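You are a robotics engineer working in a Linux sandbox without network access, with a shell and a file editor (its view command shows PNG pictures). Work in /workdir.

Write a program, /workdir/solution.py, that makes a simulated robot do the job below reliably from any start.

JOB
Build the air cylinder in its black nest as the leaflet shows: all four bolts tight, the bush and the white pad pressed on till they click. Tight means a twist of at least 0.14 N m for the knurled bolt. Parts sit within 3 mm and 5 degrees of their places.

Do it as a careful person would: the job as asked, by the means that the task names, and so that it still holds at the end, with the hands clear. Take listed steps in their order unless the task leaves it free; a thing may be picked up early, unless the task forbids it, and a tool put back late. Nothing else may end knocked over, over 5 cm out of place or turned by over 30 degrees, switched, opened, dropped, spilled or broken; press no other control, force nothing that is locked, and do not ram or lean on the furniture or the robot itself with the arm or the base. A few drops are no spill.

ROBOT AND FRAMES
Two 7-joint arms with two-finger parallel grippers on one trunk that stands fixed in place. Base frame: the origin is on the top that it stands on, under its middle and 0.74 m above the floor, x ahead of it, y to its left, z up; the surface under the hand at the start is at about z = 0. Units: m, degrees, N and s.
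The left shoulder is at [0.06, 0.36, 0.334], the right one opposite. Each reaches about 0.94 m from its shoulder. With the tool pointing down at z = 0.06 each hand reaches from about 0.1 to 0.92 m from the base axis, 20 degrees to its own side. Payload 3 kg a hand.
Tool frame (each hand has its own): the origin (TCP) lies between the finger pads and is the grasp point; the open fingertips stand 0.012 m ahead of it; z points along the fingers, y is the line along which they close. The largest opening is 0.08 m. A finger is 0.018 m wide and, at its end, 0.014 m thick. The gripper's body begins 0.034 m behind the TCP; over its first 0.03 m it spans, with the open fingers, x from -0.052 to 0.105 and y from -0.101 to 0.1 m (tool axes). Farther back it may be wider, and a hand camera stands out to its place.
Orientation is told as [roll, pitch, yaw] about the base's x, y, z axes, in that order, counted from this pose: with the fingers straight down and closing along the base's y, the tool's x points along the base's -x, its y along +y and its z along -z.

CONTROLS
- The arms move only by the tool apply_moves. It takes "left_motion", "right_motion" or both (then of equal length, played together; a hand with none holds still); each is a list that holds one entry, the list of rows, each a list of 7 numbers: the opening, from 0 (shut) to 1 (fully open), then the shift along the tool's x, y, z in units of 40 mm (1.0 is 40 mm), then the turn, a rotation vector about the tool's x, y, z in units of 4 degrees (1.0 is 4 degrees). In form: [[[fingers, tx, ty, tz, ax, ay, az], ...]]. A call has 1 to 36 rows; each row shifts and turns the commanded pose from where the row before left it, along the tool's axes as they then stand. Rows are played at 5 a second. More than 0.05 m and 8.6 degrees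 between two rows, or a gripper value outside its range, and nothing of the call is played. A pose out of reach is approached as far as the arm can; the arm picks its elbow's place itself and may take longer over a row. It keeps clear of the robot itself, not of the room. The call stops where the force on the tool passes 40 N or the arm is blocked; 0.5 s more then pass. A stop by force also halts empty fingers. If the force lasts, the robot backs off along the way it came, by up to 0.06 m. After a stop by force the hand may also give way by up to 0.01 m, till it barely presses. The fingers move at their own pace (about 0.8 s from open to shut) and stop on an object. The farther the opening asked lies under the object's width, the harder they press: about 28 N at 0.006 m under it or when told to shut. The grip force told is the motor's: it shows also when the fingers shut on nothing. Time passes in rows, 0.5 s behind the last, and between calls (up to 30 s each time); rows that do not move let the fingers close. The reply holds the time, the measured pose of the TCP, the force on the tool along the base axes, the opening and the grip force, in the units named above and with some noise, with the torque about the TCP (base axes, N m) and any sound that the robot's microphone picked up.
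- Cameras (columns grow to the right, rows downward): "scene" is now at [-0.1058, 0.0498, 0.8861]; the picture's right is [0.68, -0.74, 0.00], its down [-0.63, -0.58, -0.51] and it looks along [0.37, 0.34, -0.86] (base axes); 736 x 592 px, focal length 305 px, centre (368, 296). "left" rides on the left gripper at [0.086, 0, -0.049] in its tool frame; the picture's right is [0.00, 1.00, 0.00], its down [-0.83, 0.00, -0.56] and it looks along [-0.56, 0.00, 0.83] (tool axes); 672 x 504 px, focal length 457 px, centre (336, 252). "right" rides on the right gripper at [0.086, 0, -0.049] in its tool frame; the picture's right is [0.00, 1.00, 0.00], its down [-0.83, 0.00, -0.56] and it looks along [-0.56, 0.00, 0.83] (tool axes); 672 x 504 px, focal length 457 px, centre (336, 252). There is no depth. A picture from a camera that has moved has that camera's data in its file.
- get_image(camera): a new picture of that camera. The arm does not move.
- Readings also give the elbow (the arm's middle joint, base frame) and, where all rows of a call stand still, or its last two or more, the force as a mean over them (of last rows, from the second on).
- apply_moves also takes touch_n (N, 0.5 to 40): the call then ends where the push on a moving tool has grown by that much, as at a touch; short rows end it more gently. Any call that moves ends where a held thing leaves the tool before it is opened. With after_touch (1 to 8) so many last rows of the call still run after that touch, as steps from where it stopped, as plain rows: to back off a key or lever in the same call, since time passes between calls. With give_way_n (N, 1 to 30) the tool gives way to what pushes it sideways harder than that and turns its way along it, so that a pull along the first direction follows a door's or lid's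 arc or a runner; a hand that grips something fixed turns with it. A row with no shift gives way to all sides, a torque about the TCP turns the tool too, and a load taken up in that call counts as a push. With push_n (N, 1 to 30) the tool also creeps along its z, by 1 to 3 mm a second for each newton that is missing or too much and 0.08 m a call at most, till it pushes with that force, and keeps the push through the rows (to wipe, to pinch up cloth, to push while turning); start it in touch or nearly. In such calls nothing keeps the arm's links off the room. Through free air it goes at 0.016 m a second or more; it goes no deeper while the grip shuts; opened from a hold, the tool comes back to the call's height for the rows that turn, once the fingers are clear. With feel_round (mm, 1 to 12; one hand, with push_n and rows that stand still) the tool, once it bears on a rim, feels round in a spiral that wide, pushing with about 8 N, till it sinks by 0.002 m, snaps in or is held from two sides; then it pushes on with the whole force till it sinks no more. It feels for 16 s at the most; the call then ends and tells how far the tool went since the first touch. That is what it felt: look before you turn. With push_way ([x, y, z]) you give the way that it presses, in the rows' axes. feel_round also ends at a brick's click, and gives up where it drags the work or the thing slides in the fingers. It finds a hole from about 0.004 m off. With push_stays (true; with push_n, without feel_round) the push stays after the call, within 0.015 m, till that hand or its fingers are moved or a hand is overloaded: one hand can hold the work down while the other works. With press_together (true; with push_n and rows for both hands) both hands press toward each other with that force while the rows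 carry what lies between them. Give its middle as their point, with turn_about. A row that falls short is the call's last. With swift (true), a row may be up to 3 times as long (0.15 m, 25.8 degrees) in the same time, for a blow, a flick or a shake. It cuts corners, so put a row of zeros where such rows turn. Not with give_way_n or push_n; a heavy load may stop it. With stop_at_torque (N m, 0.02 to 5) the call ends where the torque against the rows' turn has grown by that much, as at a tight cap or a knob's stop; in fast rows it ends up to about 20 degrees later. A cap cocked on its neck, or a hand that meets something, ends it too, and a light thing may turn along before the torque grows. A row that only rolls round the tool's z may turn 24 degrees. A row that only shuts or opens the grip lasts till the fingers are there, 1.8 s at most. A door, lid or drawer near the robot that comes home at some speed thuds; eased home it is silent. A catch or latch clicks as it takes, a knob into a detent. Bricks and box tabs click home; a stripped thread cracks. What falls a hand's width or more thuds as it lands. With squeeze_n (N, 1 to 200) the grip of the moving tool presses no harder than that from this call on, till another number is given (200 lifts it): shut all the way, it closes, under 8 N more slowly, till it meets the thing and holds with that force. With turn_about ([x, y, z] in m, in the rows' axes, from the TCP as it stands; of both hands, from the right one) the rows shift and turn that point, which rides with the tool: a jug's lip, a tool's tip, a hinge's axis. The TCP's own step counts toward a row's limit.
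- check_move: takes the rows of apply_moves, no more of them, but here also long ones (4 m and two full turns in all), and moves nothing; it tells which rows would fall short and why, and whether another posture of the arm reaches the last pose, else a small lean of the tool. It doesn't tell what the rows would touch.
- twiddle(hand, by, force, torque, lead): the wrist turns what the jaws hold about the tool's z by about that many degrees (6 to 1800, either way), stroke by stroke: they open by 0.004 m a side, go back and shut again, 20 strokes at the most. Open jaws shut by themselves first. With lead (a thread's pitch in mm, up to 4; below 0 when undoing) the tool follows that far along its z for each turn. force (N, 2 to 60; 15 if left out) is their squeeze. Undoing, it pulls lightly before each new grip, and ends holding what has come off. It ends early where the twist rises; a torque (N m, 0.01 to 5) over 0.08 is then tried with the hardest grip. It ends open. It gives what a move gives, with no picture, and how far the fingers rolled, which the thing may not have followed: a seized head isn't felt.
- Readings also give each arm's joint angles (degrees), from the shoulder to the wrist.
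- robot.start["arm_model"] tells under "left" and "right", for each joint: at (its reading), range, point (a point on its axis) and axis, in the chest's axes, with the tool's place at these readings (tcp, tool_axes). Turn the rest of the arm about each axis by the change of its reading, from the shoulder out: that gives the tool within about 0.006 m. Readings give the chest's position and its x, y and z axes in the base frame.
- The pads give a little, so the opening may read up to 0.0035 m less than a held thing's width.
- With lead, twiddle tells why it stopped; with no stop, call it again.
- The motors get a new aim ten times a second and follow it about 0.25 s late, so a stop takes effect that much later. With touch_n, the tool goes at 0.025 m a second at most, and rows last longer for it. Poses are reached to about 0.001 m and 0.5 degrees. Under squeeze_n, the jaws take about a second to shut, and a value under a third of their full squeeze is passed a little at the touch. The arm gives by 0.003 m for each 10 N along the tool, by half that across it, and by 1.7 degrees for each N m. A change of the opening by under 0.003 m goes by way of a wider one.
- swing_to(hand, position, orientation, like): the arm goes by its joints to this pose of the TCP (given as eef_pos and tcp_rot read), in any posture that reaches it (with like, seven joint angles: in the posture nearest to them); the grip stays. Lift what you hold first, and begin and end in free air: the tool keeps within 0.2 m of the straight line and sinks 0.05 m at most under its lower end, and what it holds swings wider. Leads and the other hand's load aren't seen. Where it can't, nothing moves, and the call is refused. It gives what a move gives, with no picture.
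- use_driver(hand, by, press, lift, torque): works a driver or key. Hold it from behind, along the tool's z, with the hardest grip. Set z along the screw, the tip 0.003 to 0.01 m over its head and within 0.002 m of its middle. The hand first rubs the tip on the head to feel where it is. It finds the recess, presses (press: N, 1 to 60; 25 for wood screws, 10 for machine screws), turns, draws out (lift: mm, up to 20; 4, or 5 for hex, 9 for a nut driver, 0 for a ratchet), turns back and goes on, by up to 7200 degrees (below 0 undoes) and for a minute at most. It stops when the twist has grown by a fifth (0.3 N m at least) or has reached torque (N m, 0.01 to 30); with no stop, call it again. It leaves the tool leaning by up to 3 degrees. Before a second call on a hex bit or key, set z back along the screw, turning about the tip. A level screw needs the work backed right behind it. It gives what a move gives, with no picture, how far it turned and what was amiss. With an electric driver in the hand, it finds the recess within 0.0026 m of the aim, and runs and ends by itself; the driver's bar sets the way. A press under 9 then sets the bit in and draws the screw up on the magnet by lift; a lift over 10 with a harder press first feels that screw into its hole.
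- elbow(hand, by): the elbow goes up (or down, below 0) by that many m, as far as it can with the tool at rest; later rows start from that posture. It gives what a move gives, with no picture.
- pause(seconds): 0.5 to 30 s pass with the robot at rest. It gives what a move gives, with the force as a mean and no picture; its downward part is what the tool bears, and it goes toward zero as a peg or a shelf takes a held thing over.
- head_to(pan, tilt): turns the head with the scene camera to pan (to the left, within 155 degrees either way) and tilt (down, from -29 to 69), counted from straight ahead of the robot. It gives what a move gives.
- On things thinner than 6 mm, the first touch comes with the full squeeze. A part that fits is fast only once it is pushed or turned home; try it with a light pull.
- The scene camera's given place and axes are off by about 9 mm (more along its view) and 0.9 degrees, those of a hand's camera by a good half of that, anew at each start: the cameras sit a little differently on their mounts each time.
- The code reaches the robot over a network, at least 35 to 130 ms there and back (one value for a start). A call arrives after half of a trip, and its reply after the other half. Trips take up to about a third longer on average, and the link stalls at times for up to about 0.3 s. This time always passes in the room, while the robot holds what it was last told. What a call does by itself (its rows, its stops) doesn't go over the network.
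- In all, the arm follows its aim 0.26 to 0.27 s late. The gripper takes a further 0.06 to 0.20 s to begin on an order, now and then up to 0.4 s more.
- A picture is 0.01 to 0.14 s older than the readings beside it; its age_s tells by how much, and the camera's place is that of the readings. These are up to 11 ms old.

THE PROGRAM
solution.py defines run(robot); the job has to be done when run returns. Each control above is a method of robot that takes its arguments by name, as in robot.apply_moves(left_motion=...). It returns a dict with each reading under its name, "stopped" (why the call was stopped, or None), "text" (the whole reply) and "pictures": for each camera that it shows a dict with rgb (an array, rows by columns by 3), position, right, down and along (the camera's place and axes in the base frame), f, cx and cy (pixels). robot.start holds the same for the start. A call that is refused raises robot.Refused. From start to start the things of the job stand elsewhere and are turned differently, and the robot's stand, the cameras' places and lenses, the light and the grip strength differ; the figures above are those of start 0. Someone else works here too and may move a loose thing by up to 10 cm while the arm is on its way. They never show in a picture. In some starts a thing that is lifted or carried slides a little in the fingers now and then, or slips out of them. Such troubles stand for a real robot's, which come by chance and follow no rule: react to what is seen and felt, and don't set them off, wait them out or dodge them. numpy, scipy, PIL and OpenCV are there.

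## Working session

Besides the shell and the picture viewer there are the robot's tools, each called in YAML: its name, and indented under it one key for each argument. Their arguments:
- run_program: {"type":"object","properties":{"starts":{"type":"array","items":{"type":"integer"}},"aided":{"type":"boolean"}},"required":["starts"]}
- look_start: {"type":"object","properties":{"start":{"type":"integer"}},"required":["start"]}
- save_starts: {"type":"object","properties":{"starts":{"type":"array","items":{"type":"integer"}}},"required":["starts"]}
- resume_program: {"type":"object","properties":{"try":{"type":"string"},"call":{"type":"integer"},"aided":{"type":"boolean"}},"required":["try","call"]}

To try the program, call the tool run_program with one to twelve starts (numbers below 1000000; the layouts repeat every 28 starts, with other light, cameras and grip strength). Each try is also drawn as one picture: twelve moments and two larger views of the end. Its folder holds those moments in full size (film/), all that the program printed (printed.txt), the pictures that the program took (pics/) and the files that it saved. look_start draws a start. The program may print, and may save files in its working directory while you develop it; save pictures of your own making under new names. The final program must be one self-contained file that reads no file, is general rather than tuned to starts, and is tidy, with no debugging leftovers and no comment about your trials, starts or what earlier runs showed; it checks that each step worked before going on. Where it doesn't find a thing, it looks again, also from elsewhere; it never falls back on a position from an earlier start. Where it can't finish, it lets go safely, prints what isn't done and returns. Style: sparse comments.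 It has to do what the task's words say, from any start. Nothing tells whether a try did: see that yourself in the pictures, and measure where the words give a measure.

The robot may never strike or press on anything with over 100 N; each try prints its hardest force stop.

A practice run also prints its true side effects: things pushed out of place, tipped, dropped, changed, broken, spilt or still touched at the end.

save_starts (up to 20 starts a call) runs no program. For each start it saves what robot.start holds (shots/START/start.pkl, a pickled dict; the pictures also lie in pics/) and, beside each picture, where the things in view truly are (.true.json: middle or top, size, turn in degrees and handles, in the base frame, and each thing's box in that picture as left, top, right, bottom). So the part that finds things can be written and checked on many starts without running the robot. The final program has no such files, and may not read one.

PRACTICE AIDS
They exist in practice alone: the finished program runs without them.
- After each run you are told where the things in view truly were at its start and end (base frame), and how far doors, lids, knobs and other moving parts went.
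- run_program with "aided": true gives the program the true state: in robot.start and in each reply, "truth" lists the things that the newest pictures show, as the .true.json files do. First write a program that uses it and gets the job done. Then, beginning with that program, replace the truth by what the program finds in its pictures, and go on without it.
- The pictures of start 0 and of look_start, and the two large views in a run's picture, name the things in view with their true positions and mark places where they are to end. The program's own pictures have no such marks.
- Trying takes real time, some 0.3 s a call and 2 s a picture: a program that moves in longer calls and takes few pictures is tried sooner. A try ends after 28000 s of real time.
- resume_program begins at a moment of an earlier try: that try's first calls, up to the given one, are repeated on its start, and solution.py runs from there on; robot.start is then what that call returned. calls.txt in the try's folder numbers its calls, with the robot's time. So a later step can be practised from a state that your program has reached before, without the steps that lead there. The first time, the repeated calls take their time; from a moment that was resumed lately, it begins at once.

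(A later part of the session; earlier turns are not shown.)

```bash
cd /workdir && sed -n 1,380p src/80_job.py
```

```text
# ---------------------------------------------------------------- the job

@dataclass
class Step:
    """A part, the built thing that it is aimed at, and heights of its foot in mm:
    where it first meets the work, where the hand lets go, and where it ends."""
    kind: str
    guide: str
    meets: float
    release: float
    seat: float
    corner: int = None

    @property
    def name(self):
        return self.kind if self.corner is None else f"{self.kind} {self.corner + 1}"

    @property
    def falls(self):
        return self.release > self.seat

    @property
    def clicks(self):
        return self.kind in ("bush", "pad")

    @property
    def offset(self):
        return np.zeros(3) if self.corner is None else vec(BOLT_HOLES[self.corner], 0) * MM

    def is_seated(self, part, seat):
        """Whether a part is in its place, or needs no more than a push to be."""
        height, tilt = (5 * MM, 16) if self.clicks or self.kind == "cushion ring" else (3.5 * MM, 8)
        off, turn = part.middle - seat.middle, wrap(part.yaw - seat.yaw, seat.symmetry or 1)
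        return norm(off[:2]) < 5 * MM and abs(off[2]) < height and part.tilt < tilt and abs(turn) < 5


STEPS = [
    Step("rear head", "nest", 18, 8, 8),
    Step("cushion ring", "rear head", 30, 28.6, 22),
    Step("barrel", "rear head", 32, 26, 26),
    Step("piston", "barrel", 96, 32, 32),
    Step("magnet ring", "piston", 144, 110, 46),
    Step("spring", "piston", 144, 84, 55),
    Step("front head", "barrel", 144, 90, 90),
    Step("bush", "piston", 144, 100, 100),
    *[Step("bolt", "front head", 112, 24, 24, corner) for corner in range(4)],
    Step("wiper ring", "front head", 144, 132, 121),
    Step("pad", "front head", 144, 132, 132),
]
IN_BARREL = ("magnet ring", "spring")
BUSH_HELD_SIDEWAYS = 112
ATTEMPTS = 16
SEEN, PLAINLY_SEEN = 0.24, 0.36

# A bolt's foot when it is home, its turn on the way there, and twists in N m: to run it down, then to tighten it.
BOLT_HOME, BOLT_TURN = 18 * MM, 2160
RUN_DOWN_TWIST, TIGHT_TWISTS = 0.1, (0.21, 0.21, 0.19, 0.18, 0.17, 0.16, 0.15, 0.15)


class Job:
    def __init__(self, robot):
        self.readings = dict(robot.start, catches=0)
        self.arms = {hand: Arm(robot, hand, self.readings) for hand in HANDS}
        front = max((arm.balls() @ (1, 0, 0, 1)).max() for arm in self.arms.values())
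        self.base = Room(1.0, front + 0.02, blocks=(block((0.55, 0), LEAFLET_HEIGHT + 0.02, (0.3, 1)),))
        self.fixtures, self.loose, self.lost, self.built = [], [], [], {}
        self.reachable, self.taken, self.tries, self.turned = set(), None, Counter(), Counter()

    # ------------------------------------------------------------ getting about and looking

    def others(self, *without):
        return [thing for thing in (*self.fixtures, *self.loose, *self.built.values()) if thing not in without]

    def other_arm(self, hand):
        return self.arms[HANDS[hand == "left"]]

    def room(self, hand, *without, other_posture=PARKED):
        balls = np.c_[arm_balls(self.other_arm(hand).hand, other_posture), ARM_R + 0.01]
        blocks = blocks_of(self.others(*without))
        caution = min(sum(len(arm.shunned) for arm in self.arms.values()), 2) * 1.5 * MM
        blocks += [zone + block((0, 0), caution, radius=caution) for zone in FOOT_ZONES]
        return replace(self.base.including(blocks), balls=np.vstack([MAST, balls]), shunned=self.arms[hand].shunned)

    def swing(self, hand, posture):
        arm, other = self.arms[hand], self.other_arm(hand)
        if np.abs(other.q - PARKED).max() > 6:
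            other.swing(PARKED, self.room(other.hand, other_posture=arm.q))
        arm.swing(posture, self.room(hand))

    def miss(self, part):
        if part in self.loose:
            self.loose.remove(part)
            self.lost.append(part)

    def look(self, hand):
        """A picture. Parts that it shows to have left their places are noted as lost."""
        arm = self.arms[hand]
        view = arm.picture(np.vstack([MAST, self.other_arm(hand).balls()]))
        for part in list(self.loose):
            if is_gone(part, view, self.others(part) + ([arm.load] if arm.held else [])):
                self.miss(part)
        return view

    def viewpoint(self, hand, eye, yaw, pitch):
        """The cost of bringing the camera to a place, and the posture for it."""
        room, axes = self.room(hand), tool_axes(yaw, pitch)
        at, balls = eye - axes @ CAMERA_AT, hand_balls(hand, FULL_OPENING)
        q = postures(hand, at, axes, 4.0)
        if not len(q) or room.gap(placed(balls, at, axes), balls[:, 3]) < 0.02:
            return np.inf, None
        cost = strain(q) + room.dislike(q) + crowding(room.spare(hand, q), 0.02) + norm(q - self.arms[hand].q) / 90
        return cost.min(), q[cost.argmin()]

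    def views_from(self, hand, places):
        """Pictures from those of the camera places (x, y, z, yaw, pitch) that the arm reaches."""
        views = []
        for *eye, yaw, pitch in places:
            cost, posture = self.viewpoint(hand, eye, yaw, pitch)
            if np.isfinite(cost):
                with suppress(Trouble):
                    self.swing(hand, posture)
                    views.append(self.look(hand))
        return views

    def views_of(self, point, count, distance):
        """Pictures of a point from above and from several sides."""
        def cost(hand, place):
            is_parked = self.arms[hand].at[2] > 0.6
            return self.viewpoint(hand, place[:3], *place[3:])[0] + 1.5 * is_parked + 6 * (place[4] != 34)

        places = [vec(point - distance * (tool_axes(yaw, pitch) @ CAMERA_AXES)[:, 2], yaw, pitch)
                  for yaw in range(-180, 180, 30) for pitch in (8, 34, 54)]
        views = []
        for _ in range(count):
            hand, place = min(itertools.product(HANDS, places), key=lambda option: cost(*option))
            self.arms[hand].grip(FULL_OPENING)
            views += self.views_from(hand, [place])
            places = [other for other in places if norm((other - place)[:3]) > 0.3 * distance]
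        return views

    def survey(self):
        for arm in self.arms.values():
            arm.go(arm.at + vec(-0.3 * max(arm.at[0] - 0.4, 0), 0, 0.1))
        views = self.views_from("left", [(0.28, 0.32, 0.48, 0, 34)])
        self.base.left_wall = (self.arms["left"].balls() @ (0, 1, 0, 1)).max()
        for x, yaw, pitch in (0.34, -60, 5), (0.3, 20, 24), (0.25, 0, 34):
            self.base.left_wall = wall = max(table_edge(views) - 0.01, self.base.left_wall)
            views += self.views_from("left", [(x, wall - 0.165, 0.45, yaw, pitch)])
        views += self.views_from("left", [(0.37, wall - 0.36, 0.44, 0, 44), (0.34, wall - 0.56, 0.42, 60, 5),
                                          (0.25, 0.12, 0.48, 0, 34)])
        views += self.views_from("right", [(0.3, -0.42, 0.5, 0, 34), (0.25, -0.1, 0.48, 0, 34),
                                           (0.32, 0.2, 0.48, 0, 34), (0.34, 0.22, 0.42, -40, 5),
                                           (0.39, 0.1, 0.44, 20, 44), (0.36, 0, 0.42, 70, 5)])
        calibrate(views, [arm.lens for arm in self.arms.values()])
        for y in (wall - 0.3, wall - 0.55, None):
            try:
                return self.identify(views)
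            except Missing:
                if y is None:
                    raise
                views += self.views_of(vec(0.3, y, 0), 4, 0.48)

    def identify(self, views):
        def find(kind, xs, least_y, count=1):
            found = candidates(kind, views, xs, (least_y, wall), leaflets, things, count + 2)
            if len(found) < count or found[count - 1][0] < 0.01:
                raise Missing(f"the {kind} is nowhere to be seen")
            return [thing for _, thing in found[:count]]

        wall, leaflets, things = table_edge(views) + 2 * MM, [], []
        nest, = find("nest", (0.05, 0.6), -0.3)
        leaflets, things = find("leaflet", (0.3, 0.65), nest.at[1] - 0.35), [nest]
        for kind in list(LOOKS)[2:]:
            things += find(kind, (0.02, 0.62), nest.at[1] - 0.52, sum(step.kind == kind for step in STEPS))
        bolts = np.array([thing.at for thing in things if thing.kind == "bolt"])
        row = np.linalg.svd(bolts - bolts.mean(0))[2][0]
        self.fixtures = [standing("bolt block", bolts.mean(0), np.degrees(np.arctan2(row[1], row[0])))]
        self.built, self.loose = {"nest": nest}, things[1:]
        self.base = Room(wall, leaflets[0].at[0] + LEAFLET_DEPTH, leaflets)
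        self.base.clutter = clutter_field(clutter_heights(views, replace(self.room("left"), balls=MAST)))

    def search(self, part, step):
        """Looks for a lost part near where it was, then all over the table. What was on the rod cannot be far."""
        room = self.base.including(ARM_FEET + blocks_of(self.others()))
        seat = self.place_of(step, step.seat)
        seek = partial(sighting, part.kind, room=room, others=self.others(), seats=[seat] * (part.kind == step.kind))
        table = [vec(x, y, 0) for y in np.arange(room.left_wall - 0.14, -0.45, -0.26) for x in (0.2, 0.42)]
        for centre in part.middle * (1, 1, 0), *sorted(table, key=lambda place: norm(place - part.middle)):
            found, contrast = seek(self.views_of(centre, 3, 0.33), centre, 0.23)
            if contrast > SEEN and (contrast < PLAINLY_SEEN or norm((found.middle - centre)[:2]) > 0.1):
                found, contrast = seek(self.views_of(found.middle, 3, 0.26), found.middle, 0.03 + found.size)
            if contrast > (SEEN + PLAINLY_SEEN) / 2:
                return found
            if part.kind in IN_BARREL and norm((part.middle - seat.middle)[:2]) < 3 * MM and part.floor < 0.14:
                return seat
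        raise Missing(f"the {part.kind} is nowhere to be seen")

    def recover(self, part, step):
        found, seat = self.search(part, step), self.place_of(step, step.seat)
        self.lost.remove(part)
        if part.kind != step.kind or not step.is_seated(found, seat):
            self.loose.append(found)
        elif step.kind == "cushion ring":
            self.reseat(step)
        else:
            self.built[step.name] = seat.shifted((found.at - seat.at) * (1, 1, 0))

    # ------------------------------------------------------------ planning

    def place_of(self, step, height):
        guide, square = self.built[step.guide], self.built.get("rear head", self.built["nest"])
        return standing(step.kind, guide.top + guide.axes @ step.offset, square.yaw, height * MM)

    def work(self, *without):
        return blocks_of(built for built in self.built.values() if built not in without)

    def goal(self, step):
        top = max(built.top[2] for built in self.built.values())
        return Site(self.place_of(step, step.release), tuple(top - step.release * MM + vec(0.035, 0.015)), self.work())

    def planner(self, *without):
        return Planner({hand: self.room(hand, *without, *self.built.values()) for hand in HANDS}, self.work())

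    def movable(self):
        return [part for part in self.loose if part.kind != "bolt"]

    def spots(self, part, tilts=None):
        room = replace(self.room("left", part), balls=MAST)
        return free_spots(room, part, (self.built["nest"].at[1] - 0.33, room.left_wall), tilts or righting_tilts(part))

    def forestall(self, step):
        """A move that frees a later part before the bolts are used up, or before the growing work shuts it in."""
        for part in self.movable() if step.corner == 0 else ():
            if not any(self.planner(*self.movable()).lifts(part, COST_LIMIT)) and (move := self.extricate(part)):
                return move
        nest = self.built["nest"]
        for part in set(self.movable()) - self.reachable:
            earlier = itertools.takewhile(lambda other: other.kind != part.kind, STEPS)
            work = [standing(other.kind, nest.at + other.offset, nest.yaw, other.seat * MM) for other in earlier]
            then = Planner(self.planner(*self.movable()).rooms, blocks_of([nest, *work]))
            if part.kind == step.kind or norm(part.at - nest.at) > 0.15 or any(then.lifts(part, 7)):
                self.reachable.add(part)
            elif move := self.planner(part).relay(part, [spot for spot in self.spots(part) if then.is_handy(spot, 3)]):
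                return move
        return None

    def plan(self, step):
        """The next move: the part to its place, or to a better spot, or a part that is in the way to a free one."""
        goal, parts = self.goal(step), [part for part in self.loose if part.kind == step.kind]

        def best_move(part, limit, *without):
            ways = self.planner(part, *without)
            direct = ways.direct(part, goal, limit)
            if direct and (not part.is_fallen or part.kind == "spring"):
                limit = direct.cost - 0.5
            return ways.relay(part, self.spots(part), None if part.is_fallen else goal, limit) or direct

        move = None
        for part in parts:
            move = best_move(part, move.cost if move else COST_LIMIT) or move
        part = move.take.site.thing if move else parts[0]
        move = (self.make_room(part, best_move(part, move.cost - 6 if move else COST_LIMIT, *self.movable())) or move
                or self.lay_elsewhere(part, goal) or self.extricate(part)
                or self.make_room(part, self.extricate(part, *self.movable())))
        if not move:
            self.tries["plan"] += 1
            self.miss(part)
            self.start_afresh()
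            raise (Trouble if self.tries["plan"] < 3 else Missing)(f"no arm gets at the {step.kind}")
        return move

    def make_room(self, part, wanted):
        """A move that takes another part out of the way of the wanted one."""
        def gap(thing):
            return min(stance.gap(thing) for stance in (wanted.take, wanted.put) if stance)

        for other in sorted(self.movable(), key=gap) if wanted else ():
            if other is not part and gap(other) < 0.012:
                if move := self.planner(other).relay(other, [spot for spot in self.spots(other) if gap(spot) > 0.025]):
                    return move
        return None

    def lay_elsewhere(self, part, goal):
        """A move that takes a fallen part, as it lies, to where it can be righted."""
        spots = self.spots(part, [LYING_TILT[part.kind]]) if part.is_fallen else []
        return self.planner(part).relay(part, spots, None if righting_tilts(part) else goal)

    def extricate(self, part, *without):
        """A move that draws a part out of a tight place, with the fingers or with a bolt as a rake.
        Each time that this is needed again, it is another one."""
        def moves():
            for slide in itertools.islice(ways.slides(part), 16):
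                yield ways.draw(holds, slide)
                if bolts and (part.is_low or part.is_fallen):
                    bolt = min(bolts, key=lambda bolt: norm(bolt.at - part.at))
                    yield self.planner(part, bolt, *without).rake(part, slide, bolt, around)

        ways = self.planner(part, *without)
        holds, around = ways.holds(part), blocks_of(self.others(part, *without))
        bolts = [bolt for bolt in self.loose if bolt.kind == "bolt" and not bolt.is_fallen]
        return [None, *itertools.islice(filter(None, moves()), self.tries["draw"] % 5 + 1)][-1]

    def plan_held(self, arm, step, give_up):
        """A stance for a part that is still in the hand: at its place if it is to go there, else at a free spot."""
        ways, grip = self.planner(), Grip(arm.held, arm.width)
        spots = [ways.site(spot, any_yaw=True) for spot in self.spots(self.taken)] or [ways.site(self.taken)]
        choices = [[self.goal(step)] * (arm.held.kind == step.kind), spots][::-1 if give_up else 1]
        lying = [ways.site(spot, any_yaw=True) for spot in self.spots(self.taken, [LYING_TILT[arm.held.kind]])]
        for sites in *choices, lying:
            if stance := ways.cheapest((arm.hand, grip, site) for site in sites):
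                return stance
        raise Trouble(f"there is no place for the {arm.held.kind}")

    # ------------------------------------------------------------ handling

    def locate(self, thing, view, shift, others=()):
        """Corrects a resting thing's place from a view; tells whether that shows it."""
        turn = min(0.1 / thing.size, 6) * bool(thing.symmetry)
        seen, contrast = fit(thing, [view], level(shift, turn), [*self.others(thing), *others])
        if contrast > SEEN:
            thing.at, thing.axes = seen.at, seen.axes
        return contrast > SEEN

    def approach(self, stance):
        """Brings the fingers down around a loose part, aiming by sight."""
        arm, part = self.arms[stance.hand], stance.site.thing
        planned, low = replace(part), min(HOLDS[part.kind][0] * MM + 0.012, stance.rise)
        arm.grip(FULL_OPENING)
        self.swing(arm.hand, stance.posture)
        for height, shift in (low, 4 * MM), (0, 2 * MM):
            view = self.look(arm.hand)
            if not self.locate(part, view, shift) and arm.opening:
                self.miss(part)
            if self.lost:
                raise Trouble(f"the {self.lost[0].kind} is no longer where it was")
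            turn = part.axes @ planned.axes.T
            at, axes = part.at + turn @ (stance.at - planned.at), turn @ stance.axes
            arm.opening = stance.grip.opening
            arm.go(vec(at[:2], arm.aim[2]), axes)
            if arm.go(at + height * UP, axes, touch_n=4) and (lag := arm.at[2] - at[2]) > 1.5 * MM > height:
                arm.go(at - lag * UP, axes, touch_n=4)
            if arm.at[2] > at[2] + 1.1 * height + (2 if arm.opening else 5) * MM:
                if arm.touched:
                    self.miss(part)
                arm.fall_short()
        return arm, part, stance.grip.held.carried(at, axes).in_tool(arm.at, arm.axes)

    def take(self, stance):
        arm, part, held = self.approach(stance)
        held.at[1] -= held.middle[1]
        arm.grip(0)
        if abs(arm.width + MM - stance.grip.width) > 3 * MM + 0.1 * stance.grip.width * part.is_fallen:
            self.miss(part)
            raise Trouble(f"the fingers did not get the {part.kind}")
        self.loose.remove(part)
        self.taken, arm.held, arm.held_width = part, held, arm.width
        arm.rise(speed=0.05)
        self.measure_held(arm, self.look(arm.hand))

    def draw(self, stance):
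        arm, part, _ = self.approach(stance)
        if arm.opening:
            arm.grip(0)
            arm.go(arm.aim + MM * UP)
            arm.go(arm.aim + stance.site.slide, touch_n=6)
            self.let_go(arm)
        else:
            arm.push(4)
            arm.go(arm.aim + stance.site.slide, speed=0.02, push_n=4, push_way=(-arm.aim_axes[2]).tolist())
        part.at = part.at + stance.site.slide
        self.miss(part)
        arm.rise()

    def rake(self, part, stance):
        """Draws a part along with the held bolt, in short strokes that are each aimed by sight."""
        arm, bolt = self.arms[stance.hand], stance.site.thing
        goal = part.at + stance.site.slide
        self.swing(arm.hand, stance.posture)
        for _ in range(8):
            view = self.look(arm.hand)
```

```bash
cd /workdir && sed -n 381,730p src/80_job.py
```

```text
            if not self.locate(part, view, 9 * MM, [self.measure_held(arm, view)]) or norm(goal - part.at) < 8 * MM:
                break
            way, length = unit(goal - part.at), min(norm(goal - part.at), 0.022)
            at, axes = self.pose_for(stance, behind(part, way, bolt.axes), 3)
            arm.go(vec(at[:2], arm.aim[2]), axes)
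            arm.go(at, axes, touch_n=3)
            if arm.at[2] > at[2] + 5 * MM:
                break
            arm.go(arm.aim + (length + 3 * MM) * way, axes, touch_n=5)
            part.at = part.at + length * way
            arm.go(arm.aim + (2 * part.middle[2] + 8 * MM) * UP)
        self.miss(part)
        arm.rise()

    def measure_held(self, arm, view):
        held = fit_held(arm.held.carried(view.tcp, view.tool), view, self.others())
        arm.held = held.in_tool(view.tcp, view.tool)
        return held

    def pose_for(self, stance, goal, slack=1):
        """The tool pose, near the present one, that has the held part at a goal."""
        arm, planned = self.arms[stance.hand], stance.grip.held
        if max(norm(arm.held.middle - planned.middle) / (6 * MM), norm(arm.held.axis - planned.axis) / 0.08) > slack:
            raise Trouble(f"the {goal.kind} has slid in the fingers")
        held = arm.held.carried(arm.aim, arm.aim_axes)
        upright = turn_onto(held.axis, goal.axis)
        yaw = Thing(goal.kind, held.at, upright @ held.axes).yaw
        axes = rz(wrap(goal.yaw - yaw, 90) * goal.shape.is_square) @ upright @ arm.aim_axes
        return goal.at - axes @ arm.held.at, axes

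    def lower(self, arm, at, axes, ground):
        """Brings a held part to a pose over some ground. If it touches early, it may have slid down that far."""
        if arm.go(at, axes, touch_n=4.5):
            return
        slide = arm.load.floor - ground
        if arm.touched and slide < HOLDS[arm.held.kind][0] * MM:
            arm.held = arm.load.shifted(-slide * UP).in_tool(arm.at, arm.axes)
        arm.shunned.append(arm.goal)
        raise Trouble(f"the {arm.held.kind} met something on its way down")

    def let_go(self, arm):
        arm.held = None
        arm.grip(arm.width + 0.008)

    def set_down(self, stance):
        arm, spot = self.arms[stance.hand], stance.grip.held.carried(stance.at, stance.axes)
        self.swing(arm.hand, stance.posture)
        self.measure_held(arm, self.look(arm.hand))
        at, axes = self.pose_for(stance, spot)
        arm.go(vec(at[:2], arm.aim[2]), axes)
        if spot.kind == "bolt" and not spot.is_fallen:
            arm.go(at + (SHAPES["bolt block"].height - spot.at[2] + 4 * MM) * UP, axes, touch_n=4)
            self.find_hole(arm)
            at, axes = vec(arm.aim[:2], at[2]), arm.aim_axes
        self.lower(arm, at + 8 * MM * UP, axes, spot.floor)
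        arm.go(at - 6 * MM * UP, axes, speed=0.01, touch_n=3)
        self.let_go(arm)
        self.loose.append(spot)
        arm.rise()
        arm.grip(FULL_OPENING)
        if self.taken.is_fallen or spot.tilt or not self.locate(spot, self.look(arm.hand), 4 * MM):
            self.miss(spot)

    def insert(self, step, stance):
        """Aims the held part by sight and lowers it to where it is let go."""
        arm = self.arms[stance.hand]
        self.swing(arm.hand, stance.posture)
        for above in (8, 4):
            view = self.look(arm.hand)
            self.locate(self.built[step.guide], view, 2 * MM, [self.measure_held(arm, view)])
            at, axes = self.pose_for(stance, self.place_of(step, step.meets + above))
            arm.go(vec(at[:2], max(arm.aim[2], at[2])), axes)
            self.lower(arm, at, axes, step.meets * MM)
        arm.clicked = False
        if step.kind == "bolt":
            self.find_hole(arm)
        for _ in range(4):
            drop = arm.load.at[2] - (step.release - 5 * (not step.falls)) * MM
            arm.go(arm.aim - max(drop, 0) * UP, speed=0.02, touch_n=6)
            if arm.clicked or arm.load.at[2] < (step.release + (5 if step.clicks else 2.2)) * MM:
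                return arm
            self.measure_held(arm, self.look(arm.hand))
            if arm.load.tilt > 4 or norm((arm.load.middle - self.place_of(step, 0).at)[:2]) > 5 * MM:
                break
            arm.push(10, feel_round=3)
        raise Trouble(f"the {step.name} does not go in")

    def find_hole(self, arm):
        """Feels for the hole with light touches of a bolt's tip, then brings the bolt's head over the tip."""
        start, axes = arm.aim, arm.aim_axes
        for aside in (0 * UP, *2.8 * MM * rz(np.arange(0, 360, 60))[:, 0], *5.5 * MM * rz(np.arange(0, 360, 30))[:, 0]):
            if aside.any():
                arm.go(vec(arm.aim[:2], start[2]), axes)
                arm.go(start + aside)
            arm.go(start + aside - 0.01 * UP, speed=0.01, touch_n=2.5)
            if arm.at[2] < start[2] - 7.5 * MM:
                tip = arm.held.at - aside @ axes
                turn = turn_onto(arm.held.axis, arm.held.top - tip)
                arm.held = Thing("bolt", tip, turn @ arm.held.axes)
                if aside.any():
                    arm.go(arm.aim + axes @ (tip - turn.T @ tip), axes @ turn.T)
                return
        raise Trouble("the bolt does not find its hole")

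    def push_home(self, arm, step):
        for force in (10, 20) if step.clicks else (5,):
            if not arm.clicked:
                arm.push(force)

    def press(self, arm, step):
        """Presses a part home with the fingertips' lowest edge; tells whether that got down far enough."""
        edge = vec(FINGER_END[0] * np.clip(-20 * arm.aim_axes[2, 0], -1, 1), 0, TIP)
        at = self.place_of(step, step.seat).top - arm.aim_axes @ edge
        arm.go(vec(arm.aim[:2], max(at[2] + 0.018, arm.aim[2])))
        arm.grip(0.013 if step.kind == "bush" else 0)
        arm.go(vec(at[:2], arm.aim[2]))
        arm.go(at - 5 * MM * UP, speed=0.008, touch_n=4)
        self.push_home(arm, step)
        return arm.at[2] < at[2] + 2 * MM

    def put(self, step, stance):
        arm = self.insert(step, stance)
        if not step.falls and not arm.clicked:
            arm.push(10)
        if step.kind == "cushion ring":
            arm.go(arm.aim + 0.7 * MM * UP)
        self.let_go(arm)
        self.confirm(arm, step, step.kind != "cushion ring" or self.press(arm, step))

    def confirm(self, arm, step, home):
        """Takes the hand back and checks by sight that the part is in its place."""
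        part = self.place_of(step, step.seat)
        self.lost.append(part)
        arm.rise()
        arm.grip(FULL_OPENING)
        hidden = step.kind in IN_BARREL
        views = self.views_of(part.top, 1, 0.3 - part.top[2]) if hidden else [self.look(arm.hand)]
        if not home or not any(self.locate(part, view, (3 if hidden else 1.5) * MM) for view in views):
            raise Trouble(f"the {step.name} is not seen in its place")
        self.lost.remove(part)
        self.built[step.name] = part

    def reseat(self, step):
        """Comes back to push a part home. Between the bolts, the bush has to be gripped for that."""
        gripped = step.kind == "bush" and "bolt 1" in self.built
        spins = range(0, 360, 90 if gripped else 10)
        site = replace(self.goal(step), work=self.work(self.built.get(step.name)), spins=spins)
        stance = self.planner().cheapest(itertools.product(HANDS, grips(site.thing), [site]))
        if not stance:
            raise Trouble(f"no arm can press the {step.name}")
        arm = self.arms[stance.hand]
        arm.grip(stance.grip.opening)
        self.swing(arm.hand, stance.posture)
        arm.clicked = False
        if gripped:
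            if not arm.go(stance.at + 2 * MM * UP, touch_n=4):
                arm.fall_short()
            arm.grip(0)
            self.push_home(arm, step)
            self.let_go(arm)
        elif step.clicks:
            self.press(arm, step)
        else:
            self.confirm(arm, step, self.press(arm, step))
        arm.rise()

    def line_up(self, head):
        """Turns the front head back if it has been knocked out of line with the rear one."""
        others, yaw = self.others(head), self.built["rear head"].yaw
        for _ in range(4):
            views = self.views_of(head.top, 1, 0.2)
            fits = [fit(head.moved(vec(0, 0, 0, turn * UP)), views, level(MM, 5), others) for turn in range(0, 90, 9)]
            error = wrap(yaw - max(fits, key=lambda pair: pair[1])[0].yaw, 90)
            head.axes = rz(yaw - error)
            if abs(error) < 2.5:
                return
            site = Site(head, (HOVER,), self.work(head), sweep=abs(error))
            if not (stance := self.planner().cheapest(itertools.product(HANDS, grips(head), [site]))):
                break
            arm = self.arms[stance.hand]
            arm.grip(FULL_OPENING)
            self.swing(arm.hand, stance.posture)
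            if arm.go(stance.at, stance.axes, touch_n=4):
                arm.grip(0)
                arm.go(head.at + rz(error) @ (stance.at - head.at), rz(error) @ stance.axes)
                arm.grip(FULL_OPENING)
            arm.rise()
        raise Trouble("the front head is out of line")

    def secure(self):
        """Presses the bush and the pad again while fewer of them are heard to have caught than are on."""
        steps = [step for step in STEPS if step.clicks and step.name in self.built]
        for step in steps[::-1] * 2:
            if self.readings["catches"] < len(steps):
                self.persist(self.reseat, step)
        if self.readings["catches"] < len(steps):
            print(f"Not certain: no click of the {' or the '.join(step.name for step in steps)} was heard")
        self.readings["catches"] = len(steps)

    # ------------------------------------------------------------ the bolts

    def reach_bolt(self, step, depth, sweeps):
        """Brings the open fingers around a bolt's head."""
        bolt = self.built[step.name]
        site = Site(standing("bolt", bolt.at, 0, BOLT_HOME), (0.04, 0.028), self.work(bolt))
        heading = self.built["front head"].yaw + np.degrees(np.arctan2(step.offset[1], step.offset[0]))
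        stance = turning_stance(self.planner().rooms, site, heading, depth, sweeps)
        if not stance:
            raise Trouble(f"no arm can turn the {step.name}")
        arm = self.arms[stance.hand]
        arm.grip(FULL_OPENING)
        self.swing(arm.hand, stance.posture)
        if not self.locate(bolt, self.look(arm.hand), 1.5 * MM):
            raise Trouble(f"the {step.name} is not seen in its place")
        at = stance.at + (bolt.at - site.thing.at) * (1, 1, 0)
        arm.grip(stance.grip.opening)
        if not arm.go(at, stance.axes, touch_n=5):
            raise Trouble(f"the hand met something above the {step.name}")
        return arm, bolt, stance.site.sweep

    def run_down(self, step, short=0):
        """Screws a bolt in till it bears, or till it is so many degrees short of that."""
        arm, bolt, sweep = self.reach_bolt(step, 9 * MM, (50, 40, 30, 20))
        stops = 0
        while (left := BOLT_TURN - self.turned[step.name]) > (short + 2 * sweep if short else -720):
            count = 3 if left - short > 6 * sweep + 100 else 1
            angle, stopped = arm.stroke(bolt.at, sweep, 25, RUN_DOWN_TWIST, count)
            self.turned[step.name] += angle
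            bolt.at[2] = BOLT_HOME + max(left - angle, 0) / 360 * MM
            stops += stopped
            if stopped and (left < 400 or stops > 2):
                break
        arm.rise()

    def tighten(self, step, twists):
        """Tells how far the bolt turned before it took one of the twists."""
        arm, bolt, sweep = self.reach_bolt(step, 13 * MM, (20,))
        total = 0
        for twist in twists:
            angle, stopped = arm.stroke(bolt.at, sweep, 2.5, twist)
            total += angle
            if stopped:
                arm.rise()
                return total
        raise Trouble(f"the {step.name} does not get tight")

    def fasten(self, bolts):
        """Crosswise, with the first bolt held back so that the head stays level; then round till none yields."""
        for centred in self.built["piston"], self.built["bush"]:
            centred.at[:2] = self.built["front head"].at[:2]
        self.persist(self.run_down, bolts[0], 60)
        for step in (*bolts[1:], bolts[0]):
            self.persist(self.run_down, step)
        for twists in TIGHT_TWISTS, *[TIGHT_TWISTS[3:]] * 3:
            if max(self.persist(self.tighten, step, twists) for step in bolts) < 12:
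                return

    # ------------------------------------------------------------ the steps

    def retreat(self):
        """After a mishap the hand goes back up. It leaves behind what it has lost, or what has stuck fast."""
        for arm in self.arms.values():
            with suppress(Dropped):
                if arm.held and arm.width > arm.held_width - 3.5 * MM and (arm.rise(touch_n=10) or not arm.touched):
                    continue
            if arm.held:
                self.lost.append(arm.load)
            if not arm.opening:
                self.let_go(arm)
            arm.rise()

    def start_afresh(self):
        for arm in self.arms.values():
            arm.shunned.clear()

    def persist(self, action, *arguments):
        for attempt in range(ATTEMPTS):
            try:
                return action(*arguments)
            except Trouble as trouble:
                print(f"{trouble}")
                self.retreat()
                if attempt == ATTEMPTS - 1 or isinstance(trouble, Missing):
                    raise

    def advance(self, step):
        """Makes one move toward having the step's part in place."""
        self.tries["move"] += 1
        if self.tries["move"] > 2 * ATTEMPTS:
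            raise Missing(f"the {step.name} cannot be brought to its place")
        holder = next((arm for arm in self.arms.values() if arm.held), None)
        while self.lost and not holder:
            self.recover(self.lost[0], step)
        if step.name in self.built:
            return None
        parts = [self.taken] if holder else self.loose
        if any(part.kind == step.kind == "bush" and part.is_fallen for part in parts):
            step = replace(step, release=BUSH_HELD_SIDEWAYS)
        if holder:
            self.tries["put"] += 1
            stance = self.plan_held(holder, step, self.tries["put"] > 3)
        else:
            move, self.tries["put"] = self.forestall(step) or self.plan(step), 0
            self.tries["draw"] += bool(move.raked or not move.put)
            if not move.put:
                return self.draw(move.take)
            self.take(move.take)
            if move.raked:
                return self.rake(move.raked, move.put)
            stance = move.put
        return self.put(step, stance) if stance.site.thing.at[2] == step.release * MM else self.set_down(stance)

    def do(self, step):
        while step.name not in self.built:
            self.persist(self.advance, step)
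        self.start_afresh()
        self.tries.clear()
        if step.kind == "bush":
            self.persist(self.line_up, self.built["front head"])
        if step.corner == 3:
            self.fasten([other for other in STEPS if other.kind == "bolt"])
        if step.corner in (None, 3):
            self.secure()

    def finish(self):
        for arm in self.arms.values():
            with suppress(Trouble):
                if arm.held:
                    self.set_down(self.plan_held(arm, STEPS[0], True))
                self.swing(arm.hand, PARKED)


def run(robot):
    job, left = Job(robot), list(STEPS)
    try:
        job.survey()
        while left:
            job.do(left[0])
            left.pop(0)
    except Trouble as trouble:
        print(f"Not done, as {trouble}: {', '.join(step.name for step in left)}")
    job.finish()
```

```bash
cd /workdir && cat dev/chain.py dev/mk.sh dev/lg.sh dev/st.sh dev/show.py; cat dev/hook.py
```

```text
exec(open('/workdir/dev/dry.py').read().split('class Out')[0])
TILTS={'rear head':(90,180),'front head':(90,180),'bush':(71,71,180),'pad':(90,180),'piston':(96,),'bolt':(86.8,)}
def job_of(d):
    f=Fake(); job=Job(f); b=d['base']; job.base=Room(b[0],b[1],tuple(Thing(*l) for l in b[2]),clutter=np.float32(b[3])); job.built={k:Thing(*t) for k,t in d['built'].items()}
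    for k,l in d['lists'].items(): setattr(job,k,[Thing(*t) for t in l])
    job.lost=[]; return job
def searches(run):
    f=open(f'/workdir/runs/{run}/rec.pkl','rb'); S=[]
    while True:
        try: a=pickle.load(f)
        except Exception: return S
        if a[0]=='search': S.append(a)
def chain(job,step,part):
    t0=time.time(); f=job.arms['left'].robot
    for _ in range(5):
        if step.kind=='bolt': job.fixtures+=[t for t in job.loose if t.kind=='bolt' and t is not part]; job.loose=[t for t in job.loose if t not in job.fixtures]
        st=replace(step,release=112) if step.kind=='bush' and part.is_fallen else step
        try: m=job.plan(st)
        except Trouble: print('NONE',end=' '); break
        if not m.put: print('PINCH' if m.take.grip.opening else 'DRAW',(m.take.site.slide[:2]*1000).round(),end=' '); m.take.site.thing.at+=m.take.site.slide; m.take.site.thing.at[2]-=m.take.site.thing.floor; continue
        if any(m.put.site.slide): print('RAKE',(m.put.site.slide[:2]*1000).round(),end=' '); part.at+=m.put.site.slide; continue
        lean=lambda s: round(np.degrees(np.arcsin(s.axes[2,0])))
        final=m.put.site.thing.at[2]==st.release*MM; sp=m.put.grip.held.carried(m.put.at,m.put.axes)
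        print(f"[{m.take.site.thing.kind[:4]} {m.take.hand[0]}{'E'*int(abs(m.take.grip.held.axis[1])>.7)}{'A'*(m.take.grip is not m.put.grip)} {lean(m.take)}>{lean(m.put)} t{sp.tilt:.0f} c{m.take.cost:.0f}/{m.put.cost:.0f}]",end=' ')
        arm=job.arms[m.take.hand]
        try: job.swing(arm.hand,m.take.posture)
        except Trouble: print('NOPATH1',end=' '); arm.readings.update(f.rep(arm.hand,m.take.posture))
        job.loose.remove(m.take.site.thing); arm.held=m.put.grip.held
        try: job.swing(arm.hand,m.put.posture)
        except Trouble: print('NOPATH2',end=' '); arm.readings.update(f.rep(arm.hand,m.put.posture))
        arm.held=None
        if final: print('OK',end=' '); break
        job.loose.append(resting(sp.kind,sp.middle,sp.yaw,0 if sp.tilt<40 else TILTS.get(sp.kind,(90,))[0] if sp.tilt<130 else 180))
        if m.take.site.thing is part: part=job.loose[-1]
    print('cpu %.0f'%(time.time()-t0),flush=True)
def case(run,k=-1):
    a=searches(run)[k]; job=job_of(a[7]); p=Thing(*a[4]); job.loose.append(p); return job,next(s for s in STEPS if s.name==a[6]),p
#!/bin/bash
# mk.sh [until] [resume_dir step] ; mk.sh final
cd /workdir
if [ "$1" = final ]; then cat src/*.py > solution.py; else
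{ cat src/*.py dev/hook.py; echo "UNTIL = ${1:-99}"; if [ -n "$2" ]; then echo "RESUME = ('$2', $3)"; else echo "RESUME = None"; fi; [ -n "$4" ] && cat $4; } > solution.py; fi
python -m pyflakes solution.py 2>/dev/null | grep -v -E "redefinition|os'"; python -m py_compile solution.py
#!/bin/bash
# lg.sh rundir regex [width]
grep -E "$2" /workdir/runs/$1/log.txt | sed -E -e 's/"(left|right) joints allow[^]]*\],? ?//' -e 's/\{\}//' -e "s/ ${NT:-T}\[[^]]*\]//" -e 's/  */ /g' -e 's/\[ /[/g' -e 's/\. /  /g' -e 's/\.\]/]/g' -e 's/  */ /g' -e 's/ \]/]/g' -e 's/ r\[[^]]*\]//' -e "s/, 'push_way': \[[^]]*\]//" -e 's/stopped in row ([0-9]+) \([a-z ]*\): the force on the tool changed[^{]*/TOUCH /' -e 's/ lean \[0 0\]//' -e "s/'//g" | { if [ -z "$Q" ]; then sed -E 's/( w[0-9.]+) q\[[^]]*\]/\1/'; else cat; fi; } | cut -c1-${3:-220}
#!/bin/bash
# st.sh rundir from to [exclude regex] [width]
sed -n "/==== step $2 /,/==== step $3 /p" /workdir/runs/$1/log.txt | grep -v -E "pause|swing [lr] dq${4:+|$4}" | sed -E -e 's/\{\}//' -e "s/ ${NT:-T}\[[^]]*\]//" -e 's/  */ /g' -e 's/\[ /[/g' -e 's/\. /  /g' -e 's/\.\]/]/g' -e 's/  */ /g' -e 's/ \]/]/g' -e 's/ r\[[^]]*\]//' -e "s/, 'push_way': \[[^]]*\]//" -e 's/stopped in row ([0-9]+) \([a-z ]*\): the force on the tool changed[^{]*/TOUCH /' -e 's/ lean \[0 0\]//' -e "s/'//g" -e 's/ [0-9]+s / /' -e 's/-0([] ])/0\1/g' -e 's/ d\[0 0 0\]//' | { if [ -z "$Q" ]; then sed -E 's/( w[0-9.]+) q\[[^]]*\]/\1/'; else cat; fi; } | cut -c1-${5:-200}
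# show.py run id[:kind] ... : overlays of the fits (result) ; env G=1 shows the guess instead
exec(open('/workdir/dev/lib.py').read()); import os
V,F,L=rec(sys.argv[1]); ims=[]; S=int(os.environ.get('S',400))
for a in sys.argv[2:]:
    i,_,k=a.partition(':'); i=int(i)
    if k=='full': ims.append(label(cv2.resize(np.pad(np.uint8(255*(V[i].rgb/255)**.7)[::-1,::-1],((84,84),(0,0),(0,0))),(S,S),interpolation=cv2.INTER_AREA),i)); continue
    f=[f for f in F if i in f['ids'] and f['thing'].kind.startswith(k)][0]
    ims.append(label(crop(V[i],[f['thing'] if os.environ.get('G') else f['res']],f['others'],size=S,pad=float(os.environ.get('P',1.3))),f"{i} {f['caller']} {f['c']:.2f}"))
sheet(ims,int(os.environ.get('C',4)))


# ======== development hooks
import pickle, time, traceback, sys, os
np.set_printoptions(suppress=True, precision=1, linewidth=200)
_log = open('log.txt', 'w'); _rec = open('rec.pkl', 'wb'); _N = [0]; _V = [0]; _last = {}
def LOG(*a): print(*a, file=_log, flush=True)
def REC(*a): pickle.dump(a, _rec); _rec.flush()
def _t(t): return (t.kind, t.at.copy(), t.axes.copy())
def _s(t): return f'{t.kind} {t.at*1000} yaw {t.yaw:.1f} lean {np.degrees(t.axis[:2])}'
class Proxy:
    def __init__(s, r): s.r = r; s.start = r.start; s.Refused = r.Refused
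    def __getattr__(s, name):
        def f(**k):
            _N[0] += 1
            try: rep = getattr(s.r, name)(**k)
            except s.r.Refused as e: LOG(_N[0], name, 'REFUSED', e, k.get('like') and np.round(k['like'])); raise
            h = k.get('hand') or k.get('camera') or ('left' if 'left_motion' in k else 'right' if 'right_motion' in k else None)
            if name == 'get_image': _last['truth'] = rep.get('truth'); return rep
            if not h: return rep
            std = ('stop', 'stopped', 'text', 'clock', 'pictures', 'truth', 'chest', 'head pan', 'left', 'right')
            extra = {a: b for a, b in rep.items() if not a.startswith(std)}
            q = np.array(rep[h + '_joint angles']); rows = k.pop(h + '_motion', None)
            arg = f"dq {np.abs(q - k['like']).max():.0f}" if name == 'swing_to' else str({a: np.round(np.float64(b), 2).tolist() for a, b in k.items() if a != 'hand'})[1:-1]
            if rows: r = np.array(rows[0]); arg += f' o{r[-1,0]*80:.0f} d{r[:,1:4].sum(0)*40} r{r[:,4:].sum(0)*4}'
            LOG(f"  {_N[0]} {rep['clock']:.0f}s {name[:5]} {h[0]} {arg} -> {np.array(rep[h+'_eef_pos'])*1000} {np.array(rep[h+'_tcp_rot'])} F{np.array(rep[h+'_force'])} T{np.array(rep[h+'_ft_torque'])*100} w{rep[h+'_width']*1000:.1f} q{q.round().astype(int)}", (rep['stopped'] or '')[:110], extra or '')
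            return rep
        return f
_view0 = View.__init__
def _view(s, picture, lens, opening, balls):
    _view0(s, picture, lens, opening, balls); s.id = _N[0]
    REC('view', s.id, dict(picture, rgb=cv2.imencode('.png', s.rgb)[1]), lens.copy(), opening, balls, _last.get('truth'))
View.__init__ = _view
_fit0 = fit
def fit(thing, views, doubts, others=(), *a, **k):
    r = _fit0(thing, views, doubts, others, *a, **k)
    if len(views) < 2 and thing.kind != 'pads' and sys._getframe(1).f_code.co_name not in ('<genexpr>', '<listcomp>', 'fallen_candidates', 'line_up'):
        REC('fit', _t(thing), [v.id for v in views], doubts, [_t(o) for o in others], _t(r[0]), r[1], sys._getframe(1).f_code.co_name.replace('match', 'fit_held'))
        tr = [t for t in _last.get('truth') or [] if t['name'].endswith(thing.kind)]
        tr = min(tr, key=lambda t: norm(t['centre'] - r[0].middle)) if tr else None
        LOG('fit', sys._getframe(1).f_code.co_name, [v.id for v in views], _s(r[0]), 'moved', (r[0].at - thing.at) * 1000, f'c {r[1]:.2f}', f"TRUE {np.array(tr['centre'])*1000} z{tr['foot_top_z']} yaw {tr['yaw']} tilt {tr['tilt']}" if tr else '')
    return r
def _trace(name):
    f0 = getattr(Job, name)
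    def f(s, *a, **k):
        LOG('>>', name, *[_s(x) if isinstance(x, Thing) else f'stance {x.site.thing.kind} {x.hand} rise {x.rise*1000:.0f} {x.at*1000} {Rotation.from_matrix(x.axes @ DOWN).as_euler("xyz", degrees=True)} q{x.posture.round()} cost {x.cost:.1f} held {x.grip.held.middle*1000}' if isinstance(x, Stance) else x.name if isinstance(x, Step) else x if isinstance(x, str) else '' for x in a])
        try: return f0(s, *a, **k)
        except Trouble as e: LOG('!! TROUBLE in', name, e); raise
    setattr(Job, name, f)
for _n in ('take', 'put', 'set_down', 'tighten', 'search', 'press', 'run_down', 'draw', 'rake', 'reseat', 'recover', 'find_hole', 'confirm', 'line_up'):
    if hasattr(Job, _n): _trace(_n)
def _dump(job):
    b = job.base
    return dict(base=(b.left_wall, b.front_wall, [_t(l) for l in b.leaflets], np.float16(b.clutter)), lists={k: [_t(t) for t in getattr(job, k)] for k in ('fixtures', 'loose', 'lost')}, built={k: _t(t) for k, t in job.built.items()},
                arms={h: (a.lens, a.bias, a.opening) for h, a in job.arms.items()}, calls=_N[0])
_do0, _survey0, _run0 = Job.do, Job.survey, run
def _do(s, step):
    k = STEPS.index(step)
    if k < _last.get('from', 0): return
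    pickle.dump(_dump(s), open(f'state{k}.pkl', 'wb')); LOG(f'==== step {k} {step.kind} after call {_N[0]} real {time.time() - _last["t0"]:.0f} cpu {time.process_time():.0f}')
    if k > UNTIL: raise SystemExit
    return _do0(s, step)
def _survey(s):
    if not RESUME:
        _survey0(s); REC('lens', {h: a.lens for h, a in s.arms.items()}); LOG('lens', *[a.lens * [1e3, 1e3, 1e3, 10, 10, 10] for a in s.arms.values()]); return
    d = pickle.load(open(f'/workdir/runs/{RESUME[0]}/state{RESUME[1]}.pkl', 'rb')); _last['from'] = RESUME[1]; _N[0] = d['calls']
    b = d['base']; s.base = Room(b[0], b[1], tuple(Thing(*l) for l in b[2]), clutter=np.float32(b[3])); s.built = {k: Thing(*t) for k, t in d['built'].items()}
    for k, l in d['lists'].items(): setattr(s, k, [Thing(*t) for t in l])
    for h, a in s.arms.items(): a.lens, a.bias, a.opening = d['arms'][h]
Job.do, Job.survey = _do, _survey
def run(robot):
    _last['t0'] = time.time()
    try: _run0(Proxy(robot))
    except SystemExit: pass
    except Exception: LOG(traceback.format_exc()); print(traceback.format_exc()[-300:])
    LOG('END real', time.time() - _last['t0'])

_go0 = Arm.go
def _go(s, at, axes=None, **k):
    r = _go0(s, at, axes, **k)
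    LOG('    err', (s.at - at) * 1000, turn_of(s.axes @ s.aim_axes.T), *(['foot', s.load.at * 1000] if s.held else []))
    return r
Arm.go = _go

_search0, _look0 = Job.search, Job.look
def _look(s, hand):
    v = _look0(s, hand); _last.setdefault('seen', []).append((v.id, _last.get('truth'))); return v
def _search(s, part, step):
    _last['seen'] = []; found = None
    try:
        found = _search0(s, part, step); return found
    finally:
        tr = None
        for _, T in _last['seen']:
            c = [t for t in T or [] if t['name'].endswith(part.kind) and not any(o.kind == part.kind and norm(o.middle - t['centre']) < .012 for o in s.others())]
            tr = min(c, key=lambda t: norm((found or part).middle[:2] - t['centre'][:2])) if c else tr
        REC('search', _t(part), [i for i, _ in _last['seen']], [_t(o) for o in s.others()], found and _t(found), tr, step.name, _dump(s))
        LOG('>> SEARCHED', found and _s(found), found and f'tilt {found.tilt:.0f} middle {found.middle * 1000}', 'from', part.middle * 1000, tr and f"TRUE {np.array(tr['centre'])*1000} z{tr['foot_top_z']} yaw {tr['yaw']} tilt {tr['tilt']}", [i for i, _ in _last['seen']])
Job.search, Job.look = _search, _look
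```

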